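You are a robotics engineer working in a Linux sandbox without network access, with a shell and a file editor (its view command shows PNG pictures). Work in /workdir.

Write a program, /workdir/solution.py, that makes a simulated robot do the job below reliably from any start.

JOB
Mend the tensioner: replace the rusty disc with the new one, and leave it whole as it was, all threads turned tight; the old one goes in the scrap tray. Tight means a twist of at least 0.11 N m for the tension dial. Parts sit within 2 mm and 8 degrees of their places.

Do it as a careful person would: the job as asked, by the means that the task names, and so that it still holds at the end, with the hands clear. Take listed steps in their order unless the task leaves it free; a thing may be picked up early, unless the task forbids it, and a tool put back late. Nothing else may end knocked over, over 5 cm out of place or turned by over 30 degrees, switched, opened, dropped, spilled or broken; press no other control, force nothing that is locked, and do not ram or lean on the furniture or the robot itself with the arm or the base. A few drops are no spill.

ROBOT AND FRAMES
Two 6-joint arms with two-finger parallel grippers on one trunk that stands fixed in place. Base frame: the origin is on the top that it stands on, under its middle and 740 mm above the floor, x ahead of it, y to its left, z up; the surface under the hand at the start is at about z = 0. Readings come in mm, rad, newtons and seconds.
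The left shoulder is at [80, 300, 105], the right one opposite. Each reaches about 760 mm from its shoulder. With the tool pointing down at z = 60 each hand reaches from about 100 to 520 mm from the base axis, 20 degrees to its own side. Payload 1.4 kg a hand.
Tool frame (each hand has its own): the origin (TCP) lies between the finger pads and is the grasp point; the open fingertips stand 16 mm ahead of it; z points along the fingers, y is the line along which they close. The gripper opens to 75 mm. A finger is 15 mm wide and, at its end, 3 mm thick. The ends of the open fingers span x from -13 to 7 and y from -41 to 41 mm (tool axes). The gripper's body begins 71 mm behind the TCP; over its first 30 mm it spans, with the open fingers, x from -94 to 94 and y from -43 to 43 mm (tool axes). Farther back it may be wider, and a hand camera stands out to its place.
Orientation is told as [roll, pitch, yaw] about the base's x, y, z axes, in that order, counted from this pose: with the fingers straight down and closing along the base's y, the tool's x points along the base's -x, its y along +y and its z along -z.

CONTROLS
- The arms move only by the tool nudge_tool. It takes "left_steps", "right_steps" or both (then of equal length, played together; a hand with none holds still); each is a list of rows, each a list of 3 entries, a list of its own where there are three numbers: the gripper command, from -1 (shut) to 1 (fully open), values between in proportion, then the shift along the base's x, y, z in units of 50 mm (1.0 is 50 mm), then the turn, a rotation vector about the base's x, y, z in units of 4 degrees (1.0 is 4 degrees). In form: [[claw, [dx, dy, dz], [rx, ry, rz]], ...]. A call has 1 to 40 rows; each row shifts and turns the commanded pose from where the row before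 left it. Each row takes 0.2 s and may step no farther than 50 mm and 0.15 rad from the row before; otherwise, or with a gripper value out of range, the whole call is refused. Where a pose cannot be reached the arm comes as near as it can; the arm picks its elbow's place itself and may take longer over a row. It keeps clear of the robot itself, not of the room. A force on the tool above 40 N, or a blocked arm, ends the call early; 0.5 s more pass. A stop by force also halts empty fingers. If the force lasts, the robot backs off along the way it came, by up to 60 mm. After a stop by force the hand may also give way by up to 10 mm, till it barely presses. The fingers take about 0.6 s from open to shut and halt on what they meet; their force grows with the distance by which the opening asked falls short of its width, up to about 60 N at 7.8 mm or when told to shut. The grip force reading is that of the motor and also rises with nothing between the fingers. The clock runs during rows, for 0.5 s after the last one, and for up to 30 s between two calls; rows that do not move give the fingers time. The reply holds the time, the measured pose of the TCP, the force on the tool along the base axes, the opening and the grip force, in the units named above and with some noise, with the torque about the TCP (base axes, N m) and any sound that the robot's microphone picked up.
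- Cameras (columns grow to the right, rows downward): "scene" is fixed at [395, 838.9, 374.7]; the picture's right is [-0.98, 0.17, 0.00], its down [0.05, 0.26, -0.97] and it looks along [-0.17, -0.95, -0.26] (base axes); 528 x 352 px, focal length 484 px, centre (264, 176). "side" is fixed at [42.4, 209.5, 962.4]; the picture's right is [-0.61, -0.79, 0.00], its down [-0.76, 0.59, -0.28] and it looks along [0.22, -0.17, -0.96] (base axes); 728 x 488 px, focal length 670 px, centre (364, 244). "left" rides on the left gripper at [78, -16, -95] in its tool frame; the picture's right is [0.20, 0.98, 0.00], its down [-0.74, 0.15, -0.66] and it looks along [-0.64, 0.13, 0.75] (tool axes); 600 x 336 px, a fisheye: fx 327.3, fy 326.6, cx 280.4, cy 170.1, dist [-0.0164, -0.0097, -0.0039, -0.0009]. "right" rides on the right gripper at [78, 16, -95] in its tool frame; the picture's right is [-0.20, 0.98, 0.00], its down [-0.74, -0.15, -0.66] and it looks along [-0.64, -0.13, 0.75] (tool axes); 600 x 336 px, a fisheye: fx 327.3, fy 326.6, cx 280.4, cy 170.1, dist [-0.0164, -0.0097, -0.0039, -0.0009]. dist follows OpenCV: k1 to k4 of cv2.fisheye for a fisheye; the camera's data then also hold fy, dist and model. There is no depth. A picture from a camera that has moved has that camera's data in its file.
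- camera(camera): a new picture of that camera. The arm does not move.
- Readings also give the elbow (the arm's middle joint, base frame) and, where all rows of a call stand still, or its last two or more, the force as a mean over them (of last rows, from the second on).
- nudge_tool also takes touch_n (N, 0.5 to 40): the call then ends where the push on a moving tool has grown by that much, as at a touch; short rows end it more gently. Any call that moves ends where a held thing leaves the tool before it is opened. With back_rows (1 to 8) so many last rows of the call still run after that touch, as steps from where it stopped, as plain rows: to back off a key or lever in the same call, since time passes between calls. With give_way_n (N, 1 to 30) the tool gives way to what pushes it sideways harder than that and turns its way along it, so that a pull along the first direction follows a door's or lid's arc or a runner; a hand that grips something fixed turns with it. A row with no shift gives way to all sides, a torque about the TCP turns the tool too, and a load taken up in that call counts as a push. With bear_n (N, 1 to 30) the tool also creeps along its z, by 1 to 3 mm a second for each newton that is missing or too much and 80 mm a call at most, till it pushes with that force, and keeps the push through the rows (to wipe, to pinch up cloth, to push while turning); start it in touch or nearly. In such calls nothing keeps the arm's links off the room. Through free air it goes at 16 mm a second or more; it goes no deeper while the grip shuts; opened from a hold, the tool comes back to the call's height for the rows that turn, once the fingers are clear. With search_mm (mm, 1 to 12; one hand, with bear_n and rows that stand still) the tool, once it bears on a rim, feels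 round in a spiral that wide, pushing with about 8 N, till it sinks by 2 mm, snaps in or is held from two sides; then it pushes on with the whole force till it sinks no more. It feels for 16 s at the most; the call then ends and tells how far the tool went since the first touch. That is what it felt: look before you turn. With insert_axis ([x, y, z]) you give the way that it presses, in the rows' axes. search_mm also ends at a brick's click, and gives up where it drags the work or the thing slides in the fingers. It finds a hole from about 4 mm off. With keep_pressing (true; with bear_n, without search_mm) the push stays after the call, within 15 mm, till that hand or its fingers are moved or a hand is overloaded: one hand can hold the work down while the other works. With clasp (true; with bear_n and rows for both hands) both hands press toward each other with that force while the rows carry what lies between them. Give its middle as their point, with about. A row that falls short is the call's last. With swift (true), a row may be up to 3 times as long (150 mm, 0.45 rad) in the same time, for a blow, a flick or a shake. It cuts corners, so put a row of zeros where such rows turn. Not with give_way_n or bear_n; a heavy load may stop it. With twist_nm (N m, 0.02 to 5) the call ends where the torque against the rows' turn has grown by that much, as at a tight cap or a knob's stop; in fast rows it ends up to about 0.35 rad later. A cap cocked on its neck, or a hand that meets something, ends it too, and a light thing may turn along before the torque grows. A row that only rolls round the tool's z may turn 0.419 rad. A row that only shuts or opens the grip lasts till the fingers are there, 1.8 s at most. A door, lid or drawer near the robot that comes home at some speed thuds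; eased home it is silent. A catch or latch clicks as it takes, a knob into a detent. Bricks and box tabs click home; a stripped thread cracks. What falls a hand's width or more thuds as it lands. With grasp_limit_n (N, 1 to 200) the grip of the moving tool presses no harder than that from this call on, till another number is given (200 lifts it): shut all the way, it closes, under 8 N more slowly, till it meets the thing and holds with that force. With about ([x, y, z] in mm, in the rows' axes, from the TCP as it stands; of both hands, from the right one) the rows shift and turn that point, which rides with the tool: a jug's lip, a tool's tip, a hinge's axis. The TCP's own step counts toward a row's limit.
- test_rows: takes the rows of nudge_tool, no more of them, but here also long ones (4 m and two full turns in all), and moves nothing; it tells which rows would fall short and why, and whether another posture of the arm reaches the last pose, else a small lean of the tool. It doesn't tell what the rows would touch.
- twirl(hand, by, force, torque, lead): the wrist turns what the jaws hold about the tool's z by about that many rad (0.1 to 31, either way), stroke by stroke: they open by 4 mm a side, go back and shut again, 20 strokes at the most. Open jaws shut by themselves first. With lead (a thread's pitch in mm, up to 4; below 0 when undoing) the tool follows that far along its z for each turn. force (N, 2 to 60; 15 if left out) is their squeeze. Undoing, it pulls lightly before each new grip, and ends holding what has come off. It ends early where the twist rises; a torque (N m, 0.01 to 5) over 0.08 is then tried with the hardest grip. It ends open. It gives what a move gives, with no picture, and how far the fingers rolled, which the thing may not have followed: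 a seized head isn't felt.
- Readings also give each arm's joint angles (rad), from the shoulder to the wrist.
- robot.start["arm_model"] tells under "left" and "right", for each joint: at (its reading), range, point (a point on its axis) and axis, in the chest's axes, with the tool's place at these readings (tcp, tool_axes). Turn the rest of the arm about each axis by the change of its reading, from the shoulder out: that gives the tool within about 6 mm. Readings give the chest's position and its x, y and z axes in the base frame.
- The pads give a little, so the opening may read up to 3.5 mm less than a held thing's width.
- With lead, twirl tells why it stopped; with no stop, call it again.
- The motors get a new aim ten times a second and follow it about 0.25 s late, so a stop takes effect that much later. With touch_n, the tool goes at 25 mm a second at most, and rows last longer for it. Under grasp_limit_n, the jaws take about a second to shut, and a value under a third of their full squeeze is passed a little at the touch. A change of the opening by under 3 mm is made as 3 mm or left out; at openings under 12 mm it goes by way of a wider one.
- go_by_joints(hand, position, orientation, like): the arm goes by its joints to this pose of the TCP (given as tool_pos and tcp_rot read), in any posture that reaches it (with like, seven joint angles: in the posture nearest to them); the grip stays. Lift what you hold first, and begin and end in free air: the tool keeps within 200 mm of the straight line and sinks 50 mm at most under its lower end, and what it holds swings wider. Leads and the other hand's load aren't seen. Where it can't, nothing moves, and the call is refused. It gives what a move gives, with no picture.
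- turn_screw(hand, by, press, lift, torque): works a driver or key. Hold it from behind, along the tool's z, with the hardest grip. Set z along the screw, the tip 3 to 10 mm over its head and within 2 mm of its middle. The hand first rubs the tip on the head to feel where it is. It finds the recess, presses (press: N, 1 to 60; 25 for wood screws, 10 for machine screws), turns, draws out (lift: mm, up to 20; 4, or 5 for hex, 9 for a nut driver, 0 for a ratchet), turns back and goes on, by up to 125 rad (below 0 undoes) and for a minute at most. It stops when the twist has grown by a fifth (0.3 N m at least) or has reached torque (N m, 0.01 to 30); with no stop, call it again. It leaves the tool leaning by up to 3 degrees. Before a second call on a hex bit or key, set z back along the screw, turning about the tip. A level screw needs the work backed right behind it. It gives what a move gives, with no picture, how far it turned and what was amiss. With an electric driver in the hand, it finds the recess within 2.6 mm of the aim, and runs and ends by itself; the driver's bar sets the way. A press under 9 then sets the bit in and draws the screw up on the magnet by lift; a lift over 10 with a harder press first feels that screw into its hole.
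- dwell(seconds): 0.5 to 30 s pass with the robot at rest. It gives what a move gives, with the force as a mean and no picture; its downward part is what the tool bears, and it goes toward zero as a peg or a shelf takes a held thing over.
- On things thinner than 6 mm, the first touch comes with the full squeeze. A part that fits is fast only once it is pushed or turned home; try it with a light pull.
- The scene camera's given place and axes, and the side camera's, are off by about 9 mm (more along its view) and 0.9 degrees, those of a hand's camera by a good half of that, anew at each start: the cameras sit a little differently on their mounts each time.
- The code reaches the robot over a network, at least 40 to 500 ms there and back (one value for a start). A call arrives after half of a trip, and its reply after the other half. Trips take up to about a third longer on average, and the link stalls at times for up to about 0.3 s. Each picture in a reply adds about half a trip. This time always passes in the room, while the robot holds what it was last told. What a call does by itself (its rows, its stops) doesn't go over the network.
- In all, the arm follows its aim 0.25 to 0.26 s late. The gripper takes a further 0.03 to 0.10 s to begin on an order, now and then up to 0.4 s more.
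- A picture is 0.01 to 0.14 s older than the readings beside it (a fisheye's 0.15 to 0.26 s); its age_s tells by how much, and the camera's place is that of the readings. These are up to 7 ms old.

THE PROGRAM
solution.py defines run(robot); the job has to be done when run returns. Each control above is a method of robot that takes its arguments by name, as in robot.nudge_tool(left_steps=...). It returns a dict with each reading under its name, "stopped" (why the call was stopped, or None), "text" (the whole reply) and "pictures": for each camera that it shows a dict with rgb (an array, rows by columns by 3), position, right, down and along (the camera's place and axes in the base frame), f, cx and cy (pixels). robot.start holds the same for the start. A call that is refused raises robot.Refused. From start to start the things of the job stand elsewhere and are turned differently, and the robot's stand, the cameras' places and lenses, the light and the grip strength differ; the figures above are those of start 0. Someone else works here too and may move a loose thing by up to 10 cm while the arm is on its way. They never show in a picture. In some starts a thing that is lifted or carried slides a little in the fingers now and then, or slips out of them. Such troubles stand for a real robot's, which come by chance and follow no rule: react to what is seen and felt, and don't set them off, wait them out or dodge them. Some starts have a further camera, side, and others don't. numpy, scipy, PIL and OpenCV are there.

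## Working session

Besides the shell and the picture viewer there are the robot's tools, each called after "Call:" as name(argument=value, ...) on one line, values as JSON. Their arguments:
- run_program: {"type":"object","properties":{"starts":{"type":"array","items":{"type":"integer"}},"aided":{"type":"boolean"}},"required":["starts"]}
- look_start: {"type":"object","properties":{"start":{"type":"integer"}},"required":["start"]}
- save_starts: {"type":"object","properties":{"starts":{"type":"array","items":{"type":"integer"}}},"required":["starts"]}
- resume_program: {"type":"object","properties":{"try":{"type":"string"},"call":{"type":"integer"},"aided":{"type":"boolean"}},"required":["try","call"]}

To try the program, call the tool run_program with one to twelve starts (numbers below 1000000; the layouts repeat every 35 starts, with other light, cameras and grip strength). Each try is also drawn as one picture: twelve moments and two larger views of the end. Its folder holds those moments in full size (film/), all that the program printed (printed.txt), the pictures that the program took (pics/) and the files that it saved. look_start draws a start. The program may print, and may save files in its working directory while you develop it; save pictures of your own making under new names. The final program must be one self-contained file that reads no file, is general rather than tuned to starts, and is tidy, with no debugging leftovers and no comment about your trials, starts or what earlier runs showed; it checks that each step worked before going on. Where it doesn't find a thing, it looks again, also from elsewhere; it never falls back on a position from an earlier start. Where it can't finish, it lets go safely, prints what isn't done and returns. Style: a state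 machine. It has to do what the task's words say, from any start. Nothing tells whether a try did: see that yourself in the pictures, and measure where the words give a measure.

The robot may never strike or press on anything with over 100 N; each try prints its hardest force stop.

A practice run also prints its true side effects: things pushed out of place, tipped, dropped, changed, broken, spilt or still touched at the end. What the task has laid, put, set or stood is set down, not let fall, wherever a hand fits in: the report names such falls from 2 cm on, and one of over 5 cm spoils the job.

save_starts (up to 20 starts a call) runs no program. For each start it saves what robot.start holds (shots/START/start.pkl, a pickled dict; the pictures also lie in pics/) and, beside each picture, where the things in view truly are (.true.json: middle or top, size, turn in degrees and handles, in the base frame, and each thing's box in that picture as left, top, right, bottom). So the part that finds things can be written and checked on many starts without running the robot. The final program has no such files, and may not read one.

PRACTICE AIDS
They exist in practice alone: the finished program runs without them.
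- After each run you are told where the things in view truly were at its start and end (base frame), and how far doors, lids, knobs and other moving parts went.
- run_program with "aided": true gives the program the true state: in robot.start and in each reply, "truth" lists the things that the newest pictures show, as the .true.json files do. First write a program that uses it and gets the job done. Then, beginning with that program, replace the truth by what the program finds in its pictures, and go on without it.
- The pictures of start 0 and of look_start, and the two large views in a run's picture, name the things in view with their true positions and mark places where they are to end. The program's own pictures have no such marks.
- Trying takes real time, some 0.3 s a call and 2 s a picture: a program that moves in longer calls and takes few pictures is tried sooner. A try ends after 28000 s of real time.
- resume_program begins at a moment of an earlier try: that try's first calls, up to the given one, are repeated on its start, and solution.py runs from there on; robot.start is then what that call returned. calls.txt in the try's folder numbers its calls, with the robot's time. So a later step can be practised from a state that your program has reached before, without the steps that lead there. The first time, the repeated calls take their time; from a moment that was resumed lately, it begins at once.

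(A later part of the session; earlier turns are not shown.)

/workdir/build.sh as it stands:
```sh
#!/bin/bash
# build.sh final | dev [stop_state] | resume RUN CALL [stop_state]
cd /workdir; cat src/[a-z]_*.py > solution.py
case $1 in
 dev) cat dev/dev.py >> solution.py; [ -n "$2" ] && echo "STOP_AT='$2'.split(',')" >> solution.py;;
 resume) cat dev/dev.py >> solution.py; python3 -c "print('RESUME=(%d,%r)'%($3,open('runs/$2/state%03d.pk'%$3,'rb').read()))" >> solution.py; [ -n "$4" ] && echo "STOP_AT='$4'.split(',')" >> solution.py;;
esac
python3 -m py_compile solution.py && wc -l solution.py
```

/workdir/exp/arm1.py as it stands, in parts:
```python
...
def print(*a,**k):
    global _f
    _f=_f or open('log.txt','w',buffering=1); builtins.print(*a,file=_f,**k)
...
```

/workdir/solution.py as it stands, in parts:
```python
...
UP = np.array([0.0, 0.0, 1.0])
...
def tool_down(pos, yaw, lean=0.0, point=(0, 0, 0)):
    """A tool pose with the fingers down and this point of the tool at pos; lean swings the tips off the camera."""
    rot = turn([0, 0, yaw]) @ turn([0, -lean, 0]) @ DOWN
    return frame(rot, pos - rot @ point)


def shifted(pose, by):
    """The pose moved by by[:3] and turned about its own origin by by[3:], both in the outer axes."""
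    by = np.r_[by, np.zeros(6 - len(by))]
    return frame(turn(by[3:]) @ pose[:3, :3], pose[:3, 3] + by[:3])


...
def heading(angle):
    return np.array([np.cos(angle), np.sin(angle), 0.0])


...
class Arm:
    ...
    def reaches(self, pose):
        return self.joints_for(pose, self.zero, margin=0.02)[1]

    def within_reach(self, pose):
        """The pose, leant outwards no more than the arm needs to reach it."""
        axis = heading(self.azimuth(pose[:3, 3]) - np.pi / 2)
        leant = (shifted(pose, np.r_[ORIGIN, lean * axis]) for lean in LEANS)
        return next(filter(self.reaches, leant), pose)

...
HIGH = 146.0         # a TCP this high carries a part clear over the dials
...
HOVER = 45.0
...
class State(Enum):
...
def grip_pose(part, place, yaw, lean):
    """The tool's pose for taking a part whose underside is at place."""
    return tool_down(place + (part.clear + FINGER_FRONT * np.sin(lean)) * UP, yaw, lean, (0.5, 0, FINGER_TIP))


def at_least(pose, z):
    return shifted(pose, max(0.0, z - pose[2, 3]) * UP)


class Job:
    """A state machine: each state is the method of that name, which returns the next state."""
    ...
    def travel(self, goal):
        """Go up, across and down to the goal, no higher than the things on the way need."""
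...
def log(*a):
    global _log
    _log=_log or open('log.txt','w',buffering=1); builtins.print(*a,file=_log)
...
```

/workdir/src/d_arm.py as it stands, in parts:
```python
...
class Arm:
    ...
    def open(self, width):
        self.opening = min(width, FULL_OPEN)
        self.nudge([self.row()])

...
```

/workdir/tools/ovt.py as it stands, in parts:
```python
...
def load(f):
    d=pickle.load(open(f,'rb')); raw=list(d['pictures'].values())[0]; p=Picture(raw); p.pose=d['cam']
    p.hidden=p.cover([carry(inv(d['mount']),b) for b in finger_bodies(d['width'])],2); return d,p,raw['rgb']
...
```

```bash
cd /workdir && ls runs exp tools shots | head -100 && cat tools/lg.sh tools/tr.py tools/inhand.py tools/last.sh && cat exp/cling7.py
```

```text
exp:
arm1.py
cling1.py
cling2.py
cling3.py
cling4.py
cling5.py
cling6.py
cling7.py
e1.py
e2.py
e3.py
e4.py
e5.py
e6.py
e7.py
e8.py
e9.py
g1.py
g10.py
g11.py
g12.py
g2.py
g3.py
g4.py
g5.py
g6.py
g7.py
g8.py
g9.py
lib0.py
vis0.py

runs:
001_start0
004_start7
005_start7
006_start7
007_start7
008_start7
009_start7
010_start7
011_start7
012_start7
013_start21
013_start34
014_start21
015_start21
016_start12
016_start34
016_start7
016_start9
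017_start12
018_start12
019_start12
020_start12
021_start12
022_start12
023_start12
024_start12

shots:
0
1
10
11
12
13
14
15
16
17
18
19
2
20
21
22
23
24
25
26
27
28
29
3
30
31
32
33
34
4
5
6
7
8
9

tools:
crop.py
#!/bin/bash
# lg.sh RUN FROM TO : compact log between call numbers
awk -v a=$2 -v b=$3 '{ if (match($0,/#[0-9]+/)) c=substr($0,RSTART+1,RLENGTH-1)+0; if (c>=a && c<=b) print }' /workdir/runs/$1/log.txt | sed -E 's/ t[0-9.]+ [lr] / /; s/ Tz [-0-9.]+//; s/row ([0-9]+) \((left|right) hand\): /STOP\1 /; s/the force on the tool changed.*//; s/ trim \[[^]]*\]\[[^]]*\]//; s/ +/ /g; s/\[ /[/g; s/touch_n/tn/; s/grasp_limit_n/gl/' | cut -c1-200
# tr.py RUN names(comma) calls... : true places
import pickle,sys,glob,os
run=sys.argv[1]; names=sys.argv[2].split(',')
cs=[]
for a in sys.argv[3:]:
    lo,_,hi=a.partition('-'); cs+=range(int(lo),int(hi or lo)+1)
for c in cs:
    f=f'/workdir/runs/{run}/{c:03d}.pkl'
    if not os.path.exists(f): continue
    d=pickle.load(open(f,'rb')); T=d['truth'] or []
    g=[t['centre'] for t in T if t['name']=='tension dial'][-1:] or [[1e9]*3]
    print(c,d['state'],'tcp z %.1f'%d['pose'][2,3],*[f"| {t['name']} {t['centre']} tilt {t.get('tilt')} z {t.get('foot_top_z')}" for t in T if any(n==t['name'] or n in t['name'] and n!='disc' for n in names) and abs(t['centre'][0]-g[0][0])+abs(t['centre'][1]-g[0][1])>3])
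import pickle,sys,glob,numpy as np
N={'upper disc':'disc'}
for run in sys.argv[1:]:
    last=None; line=''
    for f in sorted(glob.glob(f'/workdir/runs/{run}/*.pkl')):
        d=pickle.load(open(f,'rb'))
        if not d['held'] or not d['truth']: continue
        n=d['held'][0]; c=[t for t in d['truth'] if t['name']==N.get(n,n)]
        if not c: continue
        t=min(c,key=lambda t:np.linalg.norm(np.array(t['centre'])-d['pose'][:3,3]+[0,0,13]))
        key=(n,d['state'] in('PUT_ON',))
        if key!=last: line+=f'\n{run[4:]} {n}:'; last=key
        line+=f" {f[-7:-4]}:{d['pose'][2,3]-t['centre'][2]+t['size'][2]/2-d['held'][1][2]:+.1f}/{min(t['tilt'],180-t['tilt'])}"
    print(line)
ls -d /workdir/runs/*|tail -1

def _tr(s,tag):
    s.arm.picture(); c=s.robot.last_cam
    T=[t for t in c['truth'] if t['name'] in('disc','rusty disc','felt washer') and t['centre'][1]>120]
    log('TRUTH',_calls[0],tag,s.arm.reply['time'],s.arm.reply.get('heard'),s.arm.reply['left_wrist_force'],[(t['name'][0],t['foot_top_z'][0],t['yaw']) for t in T])
    r=[t for t in T if t['name']=='rusty disc']
    return not(r and r[0]['centre'][2]<53)
def take_off(s):
    s._state='TAKE_OFF'; a=s.arm
    part=s.stack[-1]; s.reach_down(part); s.take_hold(part,at_height(s.post,part.seat),s.lean); s.stack.pop(); _tr(s,'held')
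    R=lambda *v:a.row(np.array(v,float))
    Z=R(0,0,0,0,0,0)
    for trial in range(16):
        a.move(s.holding(at_height(s.post,73),bearing(-a.pose[:3,0])),pace=3)
        if _tr(s,'up'):
            s.held=None; a.open(part.width+16); _tr(s,'dropped')
            goal=grip_pose(part,at_height(s.post,part.seat),a.azimuth(s.post),0)
            a.move(shifted(goal,2*UP),pace=4); s.look(True); a.move(goal,pace=3)
            s.take_hold(part,at_height(s.post,part.seat),s.lean)
        else:
            T=s.robot.last_cam['truth']; y=[[t['yaw'] for t in T if t['name']==n and t['centre'][1]>120 and t['centre'][2]>40][0] for n in('disc','rusty disc')]
            if abs(y[0]-y[1])>.5: a.nudge([R(0,0,0,0,0,np.radians(y[1]-y[0])/3)]*3+[Z])
            a.move(s.holding(at_height(s.post,46),a.azimuth(s.post)+np.radians(y[1]-y[0])*0+wrapped(bearing(-a.pose[:3,0])-a.azimuth(s.post))),pace=2,touch_n=5)
            a.nudge([R(0,0,-1,0,0,0)]*2+[Z]*3)
    return State.DONE
Job.take_off=take_off
```

```bash
cd /workdir && for i in 1 2 3 4 5 6; do echo "--- $i"; grep -v "^def _tr\|^    s.arm.picture\|^    T=\|^    log('TRUTH\|^    r=\[\|^    return not" exp/cling$i.py | cut -c1-220; done; python3 - <<'E'
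import pickle,glob
for run in ['016_start7','016_start9','016_start12','016_start34','014_start21']:
    print(run)
    last=None
    for f in sorted(glob.glob(f'/workdir/runs/{run}/*.pkl')):
        d=pickle.load(open(f,'rb'))
        if d['state']=='TAKE_OFF' and d['held'] and d['truth']:
            T=d['truth']; P=[t for t in T if t['name']=='felt washer']
            p=d['pose'][:2,3]
            import numpy as np
            print('  ',f[-7:-4],d['held'][0],[(t['name'][:9],t['yaw']) for t in sorted(T,key=lambda t:-t['centre'][2]) if np.linalg.norm(np.array(t['centre'][:2])-p)<15])
E
```

```text
--- 1

def take_off(s):
    s._state='TAKE_OFF'
    part=s.stack[-1]; s.reach_down(part); s.take_hold(part,at_height(s.post,part.seat),s.lean); s.stack.pop(); _tr(s,'held')
    s.rise(18,pace=3); _tr(s,'up')
    for i in range(14):
        s.arm.note(s.robot.dwell(seconds=1.0 if i<10 else 8)); _tr(s,'wait')
    s.rise(-18,pace=2,touch_n=3); _tr(s,'down')
    s.rise(18,pace=3); _tr(s,'up')
    for i in range(3):
        s.arm.note(s.robot.dwell(seconds=1.0)); _tr(s,'wait')
    return State.DONE
Job.take_off=take_off
--- 2

    if r and r[0]['centre'][2]<53 and tag not in('held','again'):
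        s.rise(-20,pace=2,touch_n=3); s.rise(14,pace=3); _tr(s,'again')
def take_off(s):
    s._state='TAKE_OFF'; a=s.arm
    part=s.stack[-1]; s.reach_down(part); s.take_hold(part,at_height(s.post,part.seat),s.lean); s.stack.pop(); _tr(s,'held')
    s.rise(14,pace=3); _tr(s,'up')
    R=lambda *v:a.row(np.array(v,float))
    Z=R(0,0,0,0,0,0)
    a.nudge([R(0,0,0,0,0,.14)]*2+[R(0,0,0,0,0,-.14)]*4+[R(0,0,0,0,0,.14)]*2+[Z]); _tr(s,'roll')
    a.nudge([R(0,0,8,0,0,0),R(0,0,-8,0,0,0)]*4+[Z]); _tr(s,'shake8')
    a.nudge([R(3,0,0,0,0,0),Z,R(-6,0,0,0,0,0),Z,R(3,3,0,0,0,0),Z,R(0,-6,0,0,0,0),Z,R(0,3,0,0,0,0),Z]); _tr(s,'side3')
    a.nudge([R(0,0,20,0,0,0),R(0,0,-20,0,0,0)]*4+[Z]); _tr(s,'shake20')
    a.nudge([R(0,0,0,0,0,.41),R(0,0,0,0,0,-.41)]*4+[Z],swift=True); _tr(s,'swiftroll')
    a.nudge([R(0,0,25,0,0,0),Z,R(0,0,-25,0,0,0),Z]*3,swift=True); _tr(s,'swift25')
    for ang in (.07,.14):
      for ax in (0,1):
        P=a.pose; c=carry(P,s.held.point); axis=P[:3,ax]
        g=[upright(c)@frame(turn(axis*k*ang),ORIGIN)@upright(-c)@P for k in(1,-1,0)]
        a.move(*g,pace=8); _tr(s,f'tilt {ax} {ang}')
    return State.DONE
Job.take_off=take_off
--- 3

def take_off(s):
    s._state='TAKE_OFF'; a=s.arm
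    part=s.stack[-1]; s.reach_down(part); s.take_hold(part,at_height(s.post,part.seat),s.lean); s.stack.pop(); _tr(s,'held')
    R=lambda *v:a.row(np.array(v,float))
    Z=R(0,0,0,0,0,0)
    M=dict(roll=[R(0,0,0,0,0,.14)]*2+[R(0,0,0,0,0,-.14)]*4+[R(0,0,0,0,0,.14)]*2+[Z],
      slowroll=[R(0,0,0,0,0,.03)]*8+[R(0,0,0,0,0,-.03)]*8+[Z],
      shake8=[R(0,0,8,0,0,0),R(0,0,-8,0,0,0)]*4+[Z],
      side3=[R(3,0,0,0,0,0),Z,R(-6,0,0,0,0,0),Z,R(3,3,0,0,0,0),Z,R(0,-6,0,0,0,0),Z,R(0,3,0,0,0,0),Z])
    a.nudge(M['roll']); _tr(s,'roll seated')
    for order in (['shake8','side3','slowroll','roll'],['slowroll','roll'],['roll'],['side3','roll'],['roll'],['roll']):
        a.move(s.holding(at_height(s.post,74),a.azimuth(s.post)),pace=3)
        if _tr(s,'up'):
            for m in order+['roll']*2:
                a.nudge(M[m])
                if not _tr(s,m): break
        a.move(s.holding(at_height(s.post,46),a.azimuth(s.post)),pace=2,touch_n=5)
        a.nudge([R(0,0,-2,0,0,0)]*2+[Z]*15); log('TRUTH pressed',a.reply['left_wrist_force'])
    return State.DONE
Job.take_off=take_off
--- 4

def take_off(s):
    s._state='TAKE_OFF'; a=s.arm
    part=s.stack[-1]; s.reach_down(part); s.take_hold(part,at_height(s.post,part.seat),s.lean); s.stack.pop(); _tr(s,'held')
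    R=lambda *v:a.row(np.array(v,float))
    Z=R(0,0,0,0,0,0)
    a.nudge([R(0,0,0,0,0,.07)]*3+[Z]); _tr(s,'roll seated')
    a.nudge([R(0,0,-2,0,0,0)]*5+[Z]); _tr(s,'press')
    a.nudge([R(0,0,0,0,0,.07)]*3+[Z]); _tr(s,'roll pressed')
    a.nudge([R(0,0,2,0,0,0)]*14+[Z]); 
    if _tr(s,'up'):
        a.nudge([R(0,2,0,0,0,0)]*3+[Z]+[R(0,0,0,0,0,-.07)]*6+[R(0,-2,0,0,0,0)]*3+[Z])
        if _tr(s,'side+roll'):
            for z in (109,111):
                a.move(s.holding(at_height(s.post,z),a.azimuth(s.post)),pace=5); s.look(True); _tr(s,'tip')
            a.nudge([R(0,2,0,0,0,0)]*3+[Z]); _tr(s,'shear')
    return State.DONE
Job.take_off=take_off
--- 5

def take_off(s):
    s._state='TAKE_OFF'; a=s.arm
    part=s.stack[-1]; s.reach_down(part); s.take_hold(part,at_height(s.post,part.seat),s.lean); s.stack.pop(); _tr(s,'held')
    R=lambda *v:a.row(np.array(v,float))
    Z=R(0,0,0,0,0,0)
    a.move(s.holding(at_height(s.post,70),a.azimuth(s.post)),pace=3)
    if _tr(s,'up'):
        for ang in (.05,.1,.15,.22):
            P=a.pose; c=carry(P,s.held.point); axis=P[:3,0]
            g=[upright(c)@frame(turn(axis*k*ang),ORIGIN)@upright(-c)@P for k in(0,1,-1,0)]
            for i in (1,2,3):
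                a.move(g[i],start=g[i-1],pace=8); hang=_tr(s,f'rock {ang} {i} {a.reply["left_wrist_torque"]}')
            if not hang: break
        else:
            for z in (109,111):
                a.move(s.holding(at_height(s.post,z),a.azimuth(s.post)),pace=5); s.look(True); _tr(s,'tip')
            for i in range(5):
                a.nudge([R(0,2,0,0,0,0)]*2+[Z])
                if not _tr(s,'shear'): break
    return State.DONE
Job.take_off=take_off
--- 6

def take_off(s):
    s._state='TAKE_OFF'; a=s.arm
    part=s.stack[-1]; s.reach_down(part); s.take_hold(part,at_height(s.post,part.seat),s.lean); s.stack.pop(); _tr(s,'held')
    R=lambda *v:a.row(np.array(v,float))
    Z=R(0,0,0,0,0,0)
    for trial in range(14):
        a.move(s.holding(at_height(s.post,72),a.azimuth(s.post)),pace=3)
        if _tr(s,'up'):
            for ang in (.12,.12,.2,.2):
                P=a.pose; c=carry(P,s.held.point); axis=P[:3,0]
                g=[upright(c)@frame(turn(axis*k*ang),ORIGIN)@upright(-c)@P for k in(1,-1,0)]
                a.move(*g,pace=10)
                if not _tr(s,f'rock {ang}'): break
        a.move(s.holding(at_height(s.post,46),a.azimuth(s.post)),pace=2,touch_n=5)
        T=s.robot.last_cam['truth']; y=[[t['yaw'] for t in T if t['name']==n and t['centre'][1]>120 and t['centre'][2]>40][0] for n in('disc','rusty disc')]
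        a.nudge([R(0,0,-2,0,0,0)]*2+[Z]*3+[R(0,0,0,0,0,.02),R(0,0,0,0,0,-.04),R(0,0,0,0,0,.02),Z])
    return State.DONE
Job.take_off=take_off
016_start7Traceback (most recent call last):
  File "<stdin>", line 11, in <module>
  File "<stdin>", line 11, in <lambda>
KeyError: 'centre'
```

```bash
cd /workdir && python3 - <<'E'
import pickle,glob
import numpy as np
for run in ['016_start7','016_start9','016_start12','016_start34','014_start21']:
    print(run)
    last=None
    for f in sorted(glob.glob(f'/workdir/runs/{run}/*.pkl')):
        d=pickle.load(open(f,'rb'))
        if d['state']=='TAKE_OFF' and d['held'] and d['truth']:
            T=[t for t in d['truth'] if 'centre' in t]
            p=d['pose'][:2,3]
            print('  ',f[-7:-4],d['held'][0],[(t['name'][:9],t['yaw']) for t in sorted(T,key=lambda t:-t['centre'][2]) if np.linalg.norm(np.array(t['centre'][:2])-p)<15])
E
grep TRUTH runs/020_start12/log.txt | cut -c1-200; python3 -c "
import json;d=json.load(open('/workdir/shots/12/pics/000_side.true.json')) if 0 else None
import glob;print(glob.glob('/workdir/shots/12/*/*'))"
```

```text
016_start7
   105 spring collar [('spring co', -135.0), ('tension s', -135.0), ('release c', -135.0), ('disc', -135.0), ('rusty dis', -135.0), ('felt wash', -135.0)]
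   124 tension spring []
   143 release collar []
   167 upper disc []
   190 rusty disc [('rusty dis', -138.0), ('felt wash', -138.0)]
016_start9
   101 spring collar [('spring co', -136.0), ('tension s', -135.0), ('release c', -135.0), ('disc', -135.0), ('rusty dis', -135.0)]
   118 tension spring [('tension s', -135.0), ('release c', -135.0), ('disc', -135.0), ('rusty dis', -135.0)]
   137 release collar [('release c', -135.0), ('disc', -135.0), ('rusty dis', -135.0)]
   158 upper disc [('disc', -136.0), ('rusty dis', -135.0)]
   179 rusty disc [('rusty dis', -135.0)]
016_start12
   100 spring collar [('spring co', -88.0), ('tension s', -90.0), ('release c', -90.0), ('disc', -90.0), ('rusty dis', -90.0)]
   121 tension spring [('tension s', -90.0), ('release c', -90.0), ('disc', -90.0), ('rusty dis', -90.0)]
   138 release collar [('release c', -90.0), ('disc', -90.0), ('rusty dis', -90.0)]
   155 upper disc [('disc', -90.0), ('rusty dis', -90.0)]
016_start34
   098 spring collar []
   122 tension spring []
   145 release collar []
   162 upper disc []
   183 rusty disc []
014_start21
   104 spring collar [('spring co', -44.0), ('tension s', -45.0), ('release c', -45.0), ('disc', -45.0), ('rusty dis', -45.0)]
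   128 tension spring [('tension s', -43.0), ('release c', -45.0), ('disc', -45.0), ('rusty dis', -45.0)]
   147 release collar [('release c', -45.0), ('disc', -45.0), ('rusty dis', -45.0)]
   170 upper disc [('disc', -44.0), ('rusty dis', -45.0)]
   187 rusty disc [('rusty dis', -45.0)]
TRUTH 155 held 273.2 None [('d', 56.0, -90.0), ('r', 46.0, -90.0)]
TRUTH 157 roll seated 275.9 None [('d', 56.0, -90.0), ('r', 46.0, -90.0)]
TRUTH 159 up 278.3 None [('d', 70.0, -90.0), ('r', 60.0, -90.0)]
TRUTH 161 shake8 280.9 None [('d', 73.0, -90.0), ('r', 63.0, -90.0)]
TRUTH 163 side3 283.8 None [('d', 72.0, -89.0), ('r', 62.0, -89.0)]
TRUTH 165 slowroll 288.1 None [('d', 72.0, -89.0), ('r', 62.0, -89.0)]
TRUTH 167 roll 290.7 None [('d', 71.0, -90.0), ('r', 61.0, -90.0)]
TRUTH 169 roll 293.4 None [('d', 73.0, -90.0), ('r', 63.0, -90.0)]
TRUTH 171 roll 296.0 None [('d', 71.0, -90.0), ('r', 61.0, -90.0)]
TRUTH pressed [1.8, -0.8, 3.5]
TRUTH 175 up 305.6 None [('d', 67.0, -90.0), ('r', 57.0, -90.0)]
TRUTH 177 slowroll 309.8 None [('d', 70.0, -89.0), ('r', 60.0, -89.0)]
TRUTH 179 roll 312.5 None [('d', 69.0, -90.0), ('r', 59.0, -90.0)]
TRUTH 181 roll 315.1 None [('d', 69.0, -90.0), ('r', 60.0, -90.0)]
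TRUTH 183 roll 317.8 None [('d', 69.0, -90.0), ('r', 59.0, -90.0)]
TRUTH pressed [0.5, -1.0, 2.9]
TRUTH 187 up 327.5 None [('d', 67.0, -89.0), ('r', 57.0, -89.0)]
TRUTH 189 roll 330.1 None [('d', 68.0, -90.0), ('r', 58.0, -90.0)]
TRUTH 191 roll 332.8 None [('d', 67.0, -90.0), ('r', 57.0, -90.0)]
TRUTH 193 roll 335.4 None [('d', 69.0, -90.0), ('r', 59.0, -90.0)]
TRUTH pressed [0.0, 0.4, 2.3]
TRUTH 197 up 344.8 None [('d', 67.0, -89.0), ('r', 57.0, -89.0)]
TRUTH 199 side3 347.6 None [('d', 69.0, -89.0), ('r', 59.0, -89.0)]
TRUTH 201 roll 350.3 None [('d', 70.0, -90.0), ('r', 60.0, -90.0)]
TRUTH 203 roll 352.9 None [('d', 70.0, -90.0), ('r', 60.0, -90.0)]
TRUTH 205 roll 355.6 None [('d', 69.0, -90.0), ('r', 59.0, -90.0)]
TRUTH pressed [1.1, -0.1, 2.3]
TRUTH 209 up 365.0 None [('d', 68.0, -90.0), ('r', 58.0, -90.0)]
TRUTH 211 roll 367.7 None [('d', 70.0, -90.0), ('r', 60.0, -90.0)]
TRUTH 213 roll 370.3 None [('d', 70.0, -90.0), ('r', 60.0, -90.0)]
TRUTH 215 roll 373.0 None [('d', 70.0, -90.0), ('r', 60.0, -90.0)]
TRUTH pressed [1.5, -0.1, 4.7]
TRUTH 219 up 382.7 None [('d', 68.0, -89.0), ('r', 58.0, -89.0)]
TRUTH 221 roll 385.3 None [('d', 70.0, -90.0), ('r', 60.0, -90.0)]
TRUTH 223 roll 388.0 None [('d', 70.0, -90.0), ('r', 60.0, -90.0)]
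TRUTH 225 roll 390.6 None [('d', 68.0, -90.0), ('r', 58.0, -90.0)]
TRUTH pressed [0.2, -1.0, 3.0]
['/workdir/shots/12/pics/000_scene.png', '/workdir/shots/12/pics/000_left.json', '/workdir/shots/12/pics/000_left.png', '/workdir/shots/12/pics/000_side.true.json', '/workdir/shots/12/pics/000_scene.json', '/workdir/shots/12/pics/000_scene.true.json', '/workdir/shots/12/pics/000_right.true.json', '/workdir/shots/12/pics/000_right.png', '/workdir/shots/12/pics/000_left.true.json', '/workdir/shots/12/pics/000_side.json', '/workdir/shots/12/pics/000_right.json', '/workdir/shots/12/pics/000_side.png']
```

```bash
cd /workdir && python3 - <<'E'
import json,numpy as np,glob
for s in range(35):
    T={}
    for c in('scene','side','left','right'):
        f=f'shots/{s}/pics/000_{c}.true.json'
        try: d=json.load(open(f))
        except Exception: continue
        d=d if isinstance(d,list) else d.get('things',d)
        for t in d:
            if 'centre' in t or 'middle' in t: T.setdefault(t['name'],t)
    if s==0: print(list(T))
    g=lambda n:[ (T[k].get('centre') or T[k].get('middle')) for k in T if n in k][:1]
    print(s,[(n,g(n) and g(n)[0][:2]) for n in('rusty','new disc','tray')], [T[k].get('yaw') for k in T if 'rusty' in k])
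E
sh tools/lg.sh 016_start34 190 230 | head -50
```

```text
[]
0 [('rusty', []), ('new disc', []), ('tray', [])] []
1 [('rusty', []), ('new disc', []), ('tray', [])] []
2 [('rusty', []), ('new disc', []), ('tray', [])] []
3 [('rusty', []), ('new disc', []), ('tray', [])] []
4 [('rusty', []), ('new disc', []), ('tray', [])] []
5 [('rusty', []), ('new disc', []), ('tray', [])] []
6 [('rusty', []), ('new disc', []), ('tray', [])] []
7 [('rusty', [309.0, 132.0]), ('new disc', [427.0, 123.0]), ('tray', [])] [-135.0]
8 [('rusty', []), ('new disc', []), ('tray', [])] []
9 [('rusty', [309.0, 132.0]), ('new disc', [269.0, 223.0]), ('tray', [])] [-135.0]
10 [('rusty', []), ('new disc', []), ('tray', [])] []
11 [('rusty', []), ('new disc', []), ('tray', [])] []
12 [('rusty', [275.0, 162.0]), ('new disc', [258.0, 353.0]), ('tray', [])] [-90.0]
13 [('rusty', [309.0, 132.0]), ('new disc', [355.0, 283.0]), ('tray', [])] [-135.0]
14 [('rusty', []), ('new disc', []), ('tray', [])] []
15 [('rusty', []), ('new disc', []), ('tray', [])] []
16 [('rusty', []), ('new disc', []), ('tray', [])] []
17 [('rusty', []), ('new disc', []), ('tray', [])] []
18 [('rusty', []), ('new disc', []), ('tray', [])] []
19 [('rusty', []), ('new disc', []), ('tray', [])] []
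20 [('rusty', []), ('new disc', []), ('tray', [])] []
21 [('rusty', [292.0, -115.0]), ('new disc', [191.0, 21.0]), ('tray', [506.0, -286.0])] [-45.0]
22 [('rusty', [275.0, 212.0]), ('new disc', [303.0, 336.0]), ('tray', [])] [-90.0]
23 [('rusty', [309.0, 132.0]), ('new disc', [427.0, 261.0]), ('tray', [])] [-135.0]
24 [('rusty', [275.0, 162.0]), ('new disc', [251.0, 302.0]), ('tray', [305.0, -110.0])] [-90.0]
25 [('rusty', [275.0, 162.0]), ('new disc', [290.0, 315.0]), ('tray', [])] [-90.0]
26 [('rusty', [309.0, 132.0]), ('new disc', [310.0, 316.0]), ('tray', [])] [-135.0]
27 [('rusty', []), ('new disc', []), ('tray', [])] []
28 [('rusty', []), ('new disc', []), ('tray', [])] []
29 [('rusty', []), ('new disc', []), ('tray', [])] []
30 [('rusty', []), ('new disc', []), ('tray', [])] []
31 [('rusty', []), ('new disc', []), ('tray', [])] []
32 [('rusty', [309.0, 132.0]), ('new disc', [401.0, 237.0]), ('tray', [])] [-135.0]
33 [('rusty', []), ('new disc', []), ('tray', [])] []
34 [('rusty', [275.0, 212.0]), ('new disc', [157.0, 263.0]), ('tray', [])] [-90.0]
 #190 look held 42/0.95 pt [0.69 -0.11 20.32] dz 0.01 tilt [0.6 0.4]
 #191 n6 [298.3 -51.3 36.5] tilt [0.1 -0. ] F [0.3, -0.2, -0.4] w 30.1 
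 #192 n13 [299.2 -52. 26.1] tilt [0.2 -0.4] F [-0.2, -0.6, -0.4] w 30.1 tn=3.0 STOP9 
 #193 n1 [298.6 -51.2 26.7] tilt [0. -0.] F [-0.6, 0.9, 0.3] w 46.2 
 #194 n5 [298.2 -50.7 59.2] tilt [-0.1 0.4] F [0.4, -0.2, -0.5] w 46.2 
 stands [299.65 -51.61 5.76]
== SEARCH at call 194 new disc
 #196 n15 [129.7 218.8 151.4] tilt [2.2 -3.1] F [-0.2, -0.1, 0.4] w 75.0 
 #197 look
 find new disc [166.43 282.43 7.95] 22 -> None (10, 0.26)
 find new disc [140.95 173.88 1.2 ] 150 -> None (16, 0.29)
 #199 n11 [300.2 265.5 151.3] tilt [-0.2 0.2] F [-0.6, -0.2, -1.0] w 75.0 
 #200 look
 find new disc [334.32 244.47 -0.42] 150 -> None (10, 0.22)
 #202 n8 [288.3 387.8 148.2] tilt [-0.3 -0.1] F [0.1, 0.4, 0.1] w 75.0 
 #203 look
 find new disc [327.39 382.85 -1.23] 150 -> None (0, 0.0)
 #205 n12 [255.3 157.4 150.3] tilt [0.2 -0.1] F [-1.0, 1.3, -0.7] w 75.0 
 #206 look
 find new disc [274.06 119.72 0.95] 150 -> None (7, 0.12)
 #208 n8 [162.2 76.5 149.3] tilt [0.1 -0.4] F [0.0, -1.3, 0.0] w 75.0 
 #209 look
 find new disc [161.36 39.13 1.18] 150 -> None (25, 0.45)
 #211 n9 [301.2 48.2 153.3] tilt [6.5 -7.5] F [-0.6, -0.2, 0.3] w 75.0 
 #212 look
 find new disc [337.09 -15.44 0.91] 150 -> None (26, 0.46)
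 #214 n8 [202.7 -23.2 148.7] tilt [4.1 -9.5] F [0.0, 1.3, -0.6] w 75.0 
 #215 look
 find new disc [212.09 -91.36 1.05] 150 -> None (8, 0.14)
== LET_GO at call 215 
== RETREAT at call 215 
 #216 n1 [202.7 -23.2 148.7] tilt [4.1 -9.5] F [-0.3, 0.2, -1.1] w 75.0 
 #217 n2 [202.7 -23.2 148.7] tilt [4.1 -9.5] F [-0.3, -0.7, 0.1] w 75.0 
 #218 n17 [236.5 299.2 169.3] tilt [5.9 -0.1] F [0.4, -0.2, 0.8] w 75.0 
cpu 11.331462139
END scene []
END left []
END side []
```

View /workdir/shots/34/pics/000_scene.png

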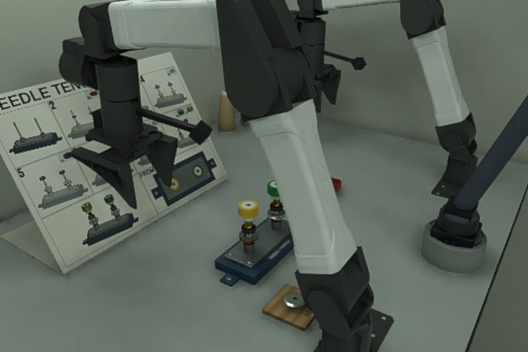

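```bash
cd /workdir && cat tools/mp.py && python3 tools/mp.py tmp/a.png 2 1 runs/016_start34/197.pkl runs/016_start34/200.pkl && cat > tmp/places.py <<'E'
import json,numpy as np,glob
for s in range(35):
    T={}
    for c in('scene','side','left','right'):
        f=f'shots/{s}/pics/000_{c}.true.json'
        try: d=json.load(open(f))
        except Exception: continue
        d=d if isinstance(d,list) else d.get('things',d)
        for t in d: T.setdefault(t['name'],t)
    print(s,{k:(v.get('centre') or v.get('middle') or v.get('top')) for k,v in T.items() if any(q in k for q in('rest','tray'))},len(T))
E
python3 tmp/places.py | head -5; python3 -c "
import pickle;d=pickle.load(open('shots/34/start.pkl','rb'));print(d['arm_model']['left'])"
```

```text
import sys, cv2, numpy as np, pickle
out=sys.argv[1]; cols=int(sys.argv[2]); sc=float(sys.argv[3]); fs=sys.argv[4:]
ims=[]
for f in fs:
    d=pickle.load(open(f,'rb')); im=list(d['pictures'].values())[0]['rgb'][...,::-1]
    cv2.imwrite(f[:-4]+'.png',im)
    im=cv2.resize(im,None,fx=sc,fy=sc,interpolation=cv2.INTER_CUBIC if sc>1 else cv2.INTER_AREA)
    im=(255*(im/255.)**0.7).astype(np.uint8)
    cv2.putText(im,f.split('/')[-1][:-4],(5,15),0,0.5,(0,255,255),1); ims.append(im)
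h=max(i.shape[0] for i in ims); w=max(i.shape[1] for i in ims)
ims=[cv2.copyMakeBorder(i,0,h-i.shape[0],0,w-i.shape[1],0) for i in ims]
while len(ims)%cols: ims.append(np.zeros_like(ims[0]))
cv2.imwrite(out,np.vstack([np.hstack(ims[r*cols:(r+1)*cols]) for r in range(len(ims)//cols)]))
0 {} 0
1 {} 0
2 {} 0
3 {} 0
4 {} 0
{'at': [0.00611, 0.4653, 0.00017, 1.17321, 1.51791, 1.56608, 0.00524], 'range': [[-2.58309, 3.01942], [-1.53589, 2.05949], [0.0, 0.0], [0.03491, 3.05433], [-1.53589, 1.53589], [0.03491, 3.10669], [-2.05949, 2.05949]], 'point': [[60.0, 300.0, -40.9], [80.0, 299.9, 0.0], [80.0, 299.9, 0.0], [198.4, 299.1, 236.0], [446.9, 297.6, 279.3], [485.3, 297.4, 204.7], [445.3, 297.5, 170.0]], 'axis': [[0.0, 0.0, -1.0], [0.0062, 1.0, 0.0], [0.0, 0.0, 0.0], [0.0062, 1.0, 0.0], [0.0062, 1.0, 0.0], [0.9999, -0.0062, -0.0148], [0.0148, 0.0045, 0.9999]], 'slides': [False, False, False, False, False, False, False], 'tcp': [399.4, 296.9, 39.6], 'tool_axes': [[-0.9999, 0.0009, 0.0148], [0.0009, 1.0, -0.0045], [-0.0148, -0.0045, -0.9999]]}
```

View /workdir/tmp/a.png

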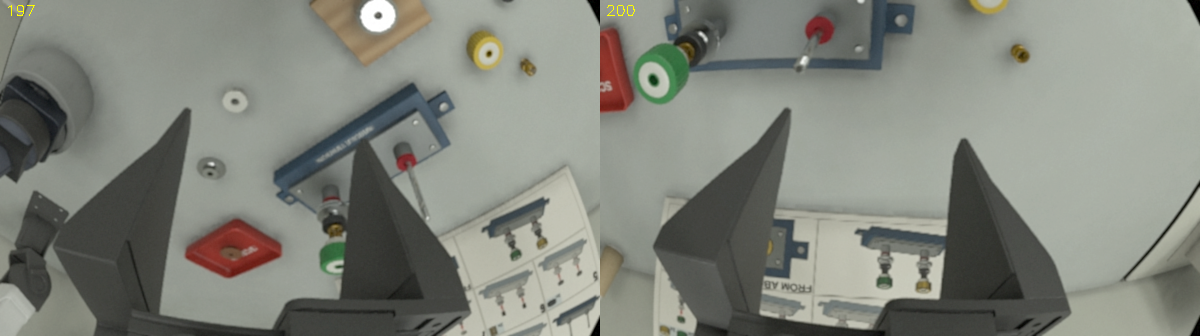

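```bash
cd /workdir && cat > exp/near1.py <<'E'

def search(s):
    a=s.arm; part=s.wanted
    s.travel(tool_down(a.foot+220*heading(0.2)+150*UP,0.2))
    for r,az in ((103,-0.36),(85,-0.36),(120,-0.36),(140,-0.36),(165,-0.36)):
        place=a.foot+r*heading(az)+8*UP
        log('R',r)
        for lean in (0.2,0,-0.15,-0.3,-0.45,-0.6):
            row=''
            for swing in np.arange(-5,6)*0.35:
                pose=grip_pose(part,place,az+swing,lean)
                if not(a.reaches(pose)): row+=' .'; continue
                if not a.reaches(shifted(pose,HOVER*UP)): row+=' h'; continue
                out=shifted(pose,(200-r)*heading(az)+100*UP)
                rows=a.rows([out,shifted(pose,HOVER*UP),pose],45.0)[:40]
                t=s.robot.r.test_rows(left_steps=rows)['text']
                row+=' x' if 'fall short' in t else ' O'
                if 'fall short' in t and abs(swing)<.1: last=t
            log('LEAN %5.2f'%lean,row)
    return State.DONE
Job.search=search
E
./build.sh resume 016_start34 194 && cat exp/near1.py >> solution.py
```

```text
1456 solution.py
```

Call:
resume_program(try="016_start34", call=194, aided=true)

```text
start 34: the program ran to its end; ended at 328 s after 325 calls; force stops 0; side effects: none; picture: runs/025_start34/film.png
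truly, at the start (base frame, mm): felt washer middle [275.0, 212.0, 44.0], turned -90.0 degrees; new disc middle [157.0, 263.0, 13.0], turned -89.0 degrees; disc middle [275.0, 212.0, 61.0], turned -90.0 degrees; release collar middle [275.0, 212.0, 70.0], turned -90.0 degrees; tension spring middle [275.0, 212.0, 82.0], turned -90.0 degrees; spring collar middle [275.0, 212.0, 94.0], turned -90.0 degrees; felt washer middle [275.0, 128.0, 44.0], turned -90.0 degrees; disc middle [275.0, 128.0, 51.0], turned -90.0 degrees; disc middle [275.0, 128.0, 61.0], turned -90.0 degrees; release collar middle [275.0, 128.0, 70.0], turned -90.0 degrees; tension spring middle [275.0, 128.0, 82.0], turned -90.0 degrees; spring collar middle [275.0, 128.0, 94.0], turned -90.0 degrees; tension dial middle [275.0, 212.0, 106.0], turned -90.0 degrees; tension dial middle [275.0, 128.0, 106.0], turned -90.0 degrees; rusty disc middle [275.0, 212.0, 51.0], turned -90.0 degrees; scrap tray top [305.0, -60.0, 4.0], turned -90.0 degrees
truly, at the end (base frame, mm): 
Not done: the stack is not built up with the new disc; the dial has not been turned tight.
```

```bash
cd /workdir && grep "^R \|^LEAN" runs/025_start34/log.txt; grep -h "fall short" runs/0*/log.txt | cut -c1-260 | sort | uniq -c | sort -rn | head -5
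```

```text
R 103
LEAN  0.20  x x x x x x x x x x x
LEAN  0.00  x x O x x x O O x x x
LEAN -0.15  x O O x x x O O x x x
LEAN -0.30  x O O x x x O O O x x
LEAN -0.45  x O O O O O O O O x x
LEAN -0.60  x O O O O O O O O x x
R 85
LEAN  0.20  x x x x x x x x x x x
LEAN  0.00  x x x x x x O x x x x
LEAN -0.15  x x x x x x O x x x x
LEAN -0.30  x x x x x x O O x x x
LEAN -0.45  x x x x x x O O x x x
LEAN -0.60  x x O O x O O O O x x
R 120
LEAN  0.20  O O O x x x O O O O x
LEAN  0.00  O O O x x x O O O O x
LEAN -0.15  O O O x x x O O O O x
LEAN -0.30  O O O O O O O O O O x
LEAN -0.45  O O O O O O O O O O x
LEAN -0.60  O O O O O O O O O O O
R 140
LEAN  0.20  O O O x x x O O O O O
LEAN  0.00  O O O x x x O O O O O
LEAN -0.15  O O O O O O O O O O O
LEAN -0.30  O O O O O O O O O O O
LEAN -0.45  O O O x O O O O O O O
LEAN -0.60  O O O O h h O O O O O
R 165
LEAN  0.20  O O O O x x O O O O O
LEAN  0.00  O O O O O O O O O O O
LEAN -0.15  O O O O O O O O O O O
LEAN -0.30  O O O O O O O O O O O
LEAN -0.45  O O O O O O O O O O O
LEAN -0.60  O O O h h h h O O O O
      1 {'stopped': None, 'text': "left hand would fall short: row 2 (row 2: the arm would meet the robot's body; short by 74.0 mm and 0.0 rad; no clear posture reaches the last pose from here; it does with the tool turned by [-0.384, 0.367, -0.035] rad about the base
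```

```bash
cd /workdir && cat > exp/near1.py <<'E'

def search(s):
    a=s.arm; part=s.wanted
    s.travel(tool_down(a.foot+260*heading(-0.9)+150*UP,-0.9))
    for r,az in ((103,-0.36),(85,-0.36),(120,-0.36),(140,-0.36)):
        place=a.foot+r*heading(az)+8*UP
        log('R',r)
        for lean in (0,-0.15,-0.3,-0.45):
            row=''
            for swing in np.arange(-5,6)*0.35:
                pose=grip_pose(part,place,az+swing,lean)
                if not(a.reaches(pose)): row+='  .'; continue
                if not a.reaches(shifted(pose,HOVER*UP)): row+='  h'; continue
                row+=' '
                for out in (a.within_reach(at_least(pose,HIGH)),a.within_reach(at_least(shifted(pose,(175-r)*heading(az)),HIGH))):
                    rows=a.rows([out,shifted(pose,HOVER*UP),pose],45.0)[:40]
                    t=s.robot.r.test_rows(left_steps=rows)['text']
                    row+='x' if 'fall short' in t else 'O'
            log('LEAN %5.2f'%lean,row)
    return State.DONE
Job.search=search
E
./build.sh resume 016_start34 194 && cat exp/near1.py >> solution.py
```

```text
1456 solution.py
```

Call:
resume_program(try="016_start34", call=194, aided=true)

```text
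start 34: the program ran to its end; ended at 331 s after 353 calls; force stops 0; side effects: none; picture: runs/026_start34/film.png
truly, at the start (base frame, mm): felt washer middle [275.0, 212.0, 44.0], turned -90.0 degrees; new disc middle [157.0, 263.0, 13.0], turned -89.0 degrees; disc middle [275.0, 212.0, 61.0], turned -90.0 degrees; release collar middle [275.0, 212.0, 70.0], turned -90.0 degrees; tension spring middle [275.0, 212.0, 82.0], turned -90.0 degrees; spring collar middle [275.0, 212.0, 94.0], turned -90.0 degrees; felt washer middle [275.0, 128.0, 44.0], turned -90.0 degrees; disc middle [275.0, 128.0, 51.0], turned -90.0 degrees; disc middle [275.0, 128.0, 61.0], turned -90.0 degrees; release collar middle [275.0, 128.0, 70.0], turned -90.0 degrees; tension spring middle [275.0, 128.0, 82.0], turned -90.0 degrees; spring collar middle [275.0, 128.0, 94.0], turned -90.0 degrees; tension dial middle [275.0, 212.0, 106.0], turned -90.0 degrees; tension dial middle [275.0, 128.0, 106.0], turned -90.0 degrees; rusty disc middle [275.0, 212.0, 51.0], turned -90.0 degrees; scrap tray top [305.0, -60.0, 4.0], turned -90.0 degrees
truly, at the end (base frame, mm): 
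Not done: the stack is not built up with the new disc; the dial has not been turned tight.
```

```bash
cd /workdir && grep "^R \|^LEAN" $(sh tools/last.sh)/log.txt
```

```text
R 103
LEAN  0.00  xx xx OO xx xx xx OO OO xx xx xx
LEAN -0.15  xx Ox OO xx xx xx OO OO xx xx xx
LEAN -0.30  xx OO OO xx xx xx OO OO OO xx xx
LEAN -0.45  xx OO OO OO OO OO OO OO OO xx xx
R 85
LEAN  0.00  xx xx xx xx xx xx OO xx xx xx xx
LEAN -0.15  xx xx xx xx xx xx OO xx xx xx xx
LEAN -0.30  xx xx xx xx xx xx OO xx xx xx xx
LEAN -0.45  xx xx xx xx xx xx OO xO xx xx xx
R 120
LEAN  0.00  OO OO OO xx xx xx OO OO OO OO xx
LEAN -0.15  OO OO OO xx xx xx OO OO OO OO xx
LEAN -0.30  OO OO OO OO OO OO OO OO OO OO xx
LEAN -0.45  xO OO OO OO OO OO OO OO OO OO xx
R 140
LEAN  0.00  OO OO OO OO xx xx OO OO OO OO OO
LEAN -0.15  OO OO OO OO OO OO OO OO OO OO OO
LEAN -0.30  OO OO OO OO OO OO OO OO OO OO OO
LEAN -0.45  OO OO OO OO OO OO OO OO OO OO OO
```

```bash
cd /workdir && ./build.sh final && cat tools/ovt.py | head -30 && cat tools/ovp.py && python3 tools/inhand.py 016_start7 016_start9 016_start12 014_start21 015_start21 2>&1 | cut -c1-200
```

```text
1353 solution.py
# overlay of the tensioner fit:  ovt.py out scale pkls...
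import sys,pickle; sys.path.insert(0,'/workdir')
import numpy as np, cv2
src=''.join(open(f'/workdir/src/{n}').read() for n in ('a_base.py','b_models.py','c_parts.py','d_arm.py'))
exec(src)
def load(f):
    d=pickle.load(open(f,'rb')); raw=list(d['pictures'].values())[0]; p=Picture(raw); p.pose=d['cam']
    p.hidden=p.cover([carry(inv(d['mount']),b) for b in finger_bodies(d['width'])],2); return d,p,raw['rgb']
if __name__=='__main__':
  ims=[]; sc=float(sys.argv[2])
  for f in sys.argv[3:]:
    d,p,rgb=load(f); tops=dict.fromkeys(POSTS,DIAL_TOP)
    fits=find_tensioner(p)+([fit_tensioner(p,inv(p.pose)@d['W'],tops,True)] if d['W'] is not None else [])
    fit=max(fits,key=lambda f:f.hits); print(f,[(f.hits,round(f.share,2)) for f in fits])
    eye=inv(fit.pose)[:3,3]; edges=base_edges(eye)
    for c in POSTS: edges+=dial_edges(c,POSTS[c],DIAL_TOP,eye,1)
    mask=np.maximum(p.cover([carry(fit.pose,b) for c in POSTS for b in stack_bodies(POSTS[c])],3),2*p.hidden)
    pts,px,n,ft=lay_edges(p,edges,fit.pose,mask)
    im=cv2.resize((255*(rgb[...,::-1]/255.)**0.7).astype(np.uint8),None,fx=sc,fy=sc,interpolation=cv2.INTER_CUBIC)
    for k in set(ft):
        s=ft==k; o,st=p.steps(k,px[s],n[s],3)
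        for q,oo,ss in zip(px[s],o,st):
            cv2.circle(im,tuple(((q+.5)*sc).astype(int)),2,(0,255,0) if ss>.05 and abs(oo)<.8 else (0,0,255) if ss>.05 else (255,0,255),-1)
    lo=np.maximum(((px.min(0)-20)*sc).astype(int),0); hi=((px.max(0)+20)*sc).astype(int)
    ims.append(im[lo[1]:hi[1],lo[0]:hi[0]])
  h=max(i.shape[0] for i in ims); w=max(i.shape[1] for i in ims)
  ims=[cv2.copyMakeBorder(i,0,h-i.shape[0],0,w-i.shape[1],0) for i in ims]
  while len(ims)%2: ims.append(np.zeros_like(ims[0]))
  cv2.imwrite(sys.argv[1],np.vstack([np.hstack(ims[r*2:r*2+2]) for r in range(len(ims)//2)]))
# crops round a part:  ovp.py out cols RUN call[:part name] ...   (part: the held one or the one named, at places[name])
import sys; sys.path.insert(0,'/workdir/tools')
from ovt import *
def parts(colour='yellow'):
    S=stack_of(colour); return {p.name:p for p in S+[rusty(S[0]),S[0]._replace(name='new disc')]}
def draw(p,rgb,part,pose,sc=4,half=50,mark=True,label=''):
    cam=inv(p.pose)@pose
    pts,px,n,ft=lay_edges(p,part.edges(inv(cam)[:3,3]),cam,p.hidden)
    c=p.pixels_of(carry(pose,[0,0,part.height/2])).round().astype(int); lo=np.clip(c-half,0,np.array(p.shape[::-1])-2*half)
    crop=rgb[lo[1]:lo[1]+2*half,lo[0]:lo[0]+2*half,::-1]/255.
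    im=cv2.resize((255*np.clip(crop/np.percentile(rgb,98)*255*.95,0,1)**0.7).astype(np.uint8),None,fx=sc,fy=sc,interpolation=cv2.INTER_CUBIC)
    if mark:
      for k in set(ft):
        s=ft==k; o,st=p.steps(k,px[s],n[s],2)
        for q,oo,ss in zip(px[s],o,st):
            cv2.circle(im,tuple(((q+.5-lo)*sc).astype(int)),1,(0,255,0) if ss>.025 and abs(oo)<.8 else (0,0,255) if ss>.025 else (255,0,255),-1)
    cv2.putText(im,label,(5,15),0,0.5,(0,255,255),1)
    return im
def sheet(out,ims,cols):
    while len(ims)%cols: ims.append(np.zeros_like(ims[0]))
    cv2.imwrite(out,np.vstack([np.hstack(ims[r*cols:(r+1)*cols]) for r in range(len(ims)//cols)]))
if __name__=='__main__':
  ims=[]
  for a in sys.argv[4:]:
    c,_,name=a.partition(':'); d,p,rgb=load(f'runs/{sys.argv[3]}/{int(c):03d}.pkl'); P=parts()
    if name:
        name=[n for n in P if name in n][0]; part=P[name]; g=upright(d['places'][name]); fit=fit_part(p,part,g,[3,3,.3,.01,.01],grid((4,1),(4,1),(0,1)))
    else:
        part=P[d['held'][0]]; g=d['pose']@inv(tool_down(ORIGIN,0,d['held'][2],d['held'][1])); fit=fit_part(p,part,g,[2,2,.15,.03,.03])
    ims.append(draw(p,rgb,part,fit.pose,label=f'{c} {fit.hits} {fit.share:.2f}'))
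  sheet(sys.argv[1],ims,int(sys.argv[2]))

start7 tension dial: 085:+0.1/0 088:-0.7/1
start7 spring collar: 105:-0.0/1 109:+0.8/1
start7 tension spring: 124:+0.0/0 128:-1.3/0
start7 release collar: 143:+0.0/0 147:+0.5/1
start7 upper disc: 167:+0.0/2 171:+1.0/2
start7 rusty disc: 190:-1.0/0 194:+3.4/1 197:+3.7/1

start9 tension dial: 078:-0.3/0 081:-0.1/0
start9 spring collar: 101:-0.0/0 105:+0.1/0
start9 tension spring: 118:-0.0/0 122:-0.7/0
start9 release collar: 137:-0.0/0 141:+0.8/1
start9 upper disc: 158:+0.0/1 162:+1.2/1
start9 rusty disc: 179:+0.0/0 183:+1.2/3 186:+2.1/1
start9 new disc: 204:-0.7/1 206:+0.6/0 208:+0.1/0 210:-0.6/0
start9 upper disc: 223:+0.4/1 225:+0.5/0 227:+1.1/0 229:+1.3/0 231:+1.0/0 233:+0.6/1
start9 release collar: 246:+0.6/1 248:+1.7/1 250:+0.7/0
start9 tension spring: 263:-0.7/1 265:-0.9/1 267:-0.6/0 269:-1.0/0
start9 spring collar: 286:+2.8/0 288:+2.1/1 290:+3.1/1 292:+2.9/1 294:+2.7/1 296:+2.9/1 298:+2.9/0 300:+2.7/0 302:+3.0/0 304:+2.5/0 323:+0.3/10 325:+0.4/9 327:-0.3/9 329:+0.3/9 331:+0.2/9 333:-0.6/9 3
start9 tension dial: 352:-0.9/0 354:+0.2/0 356:-0.2/0

start12 tension dial: 080:-0.5/1 083:+1.3/0
start12 spring collar: 100:-1.0/0 104:+3.9/0
start12 tension spring: 121:-0.0/0 125:+0.9/1
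start12 release collar: 138:+0.0/0 142:-0.7/1
start12 upper disc: 155:-0.0/0 159:+0.8/2 162:+1.4/1

start21 tension dial: 082:+0.6/0 085:+2.4/1
start21 spring collar: 104:-0.0/0 108:+0.4/1
start21 tension spring: 128:-0.0/1 132:+0.0/2
start21 release collar: 147:+0.0/0 151:-0.1/1
start21 upper disc: 170:+0.0/0 174:+1.3/1
start21 rusty disc: 187:+0.0/0 191:-0.9/8 194:-0.2/6
```

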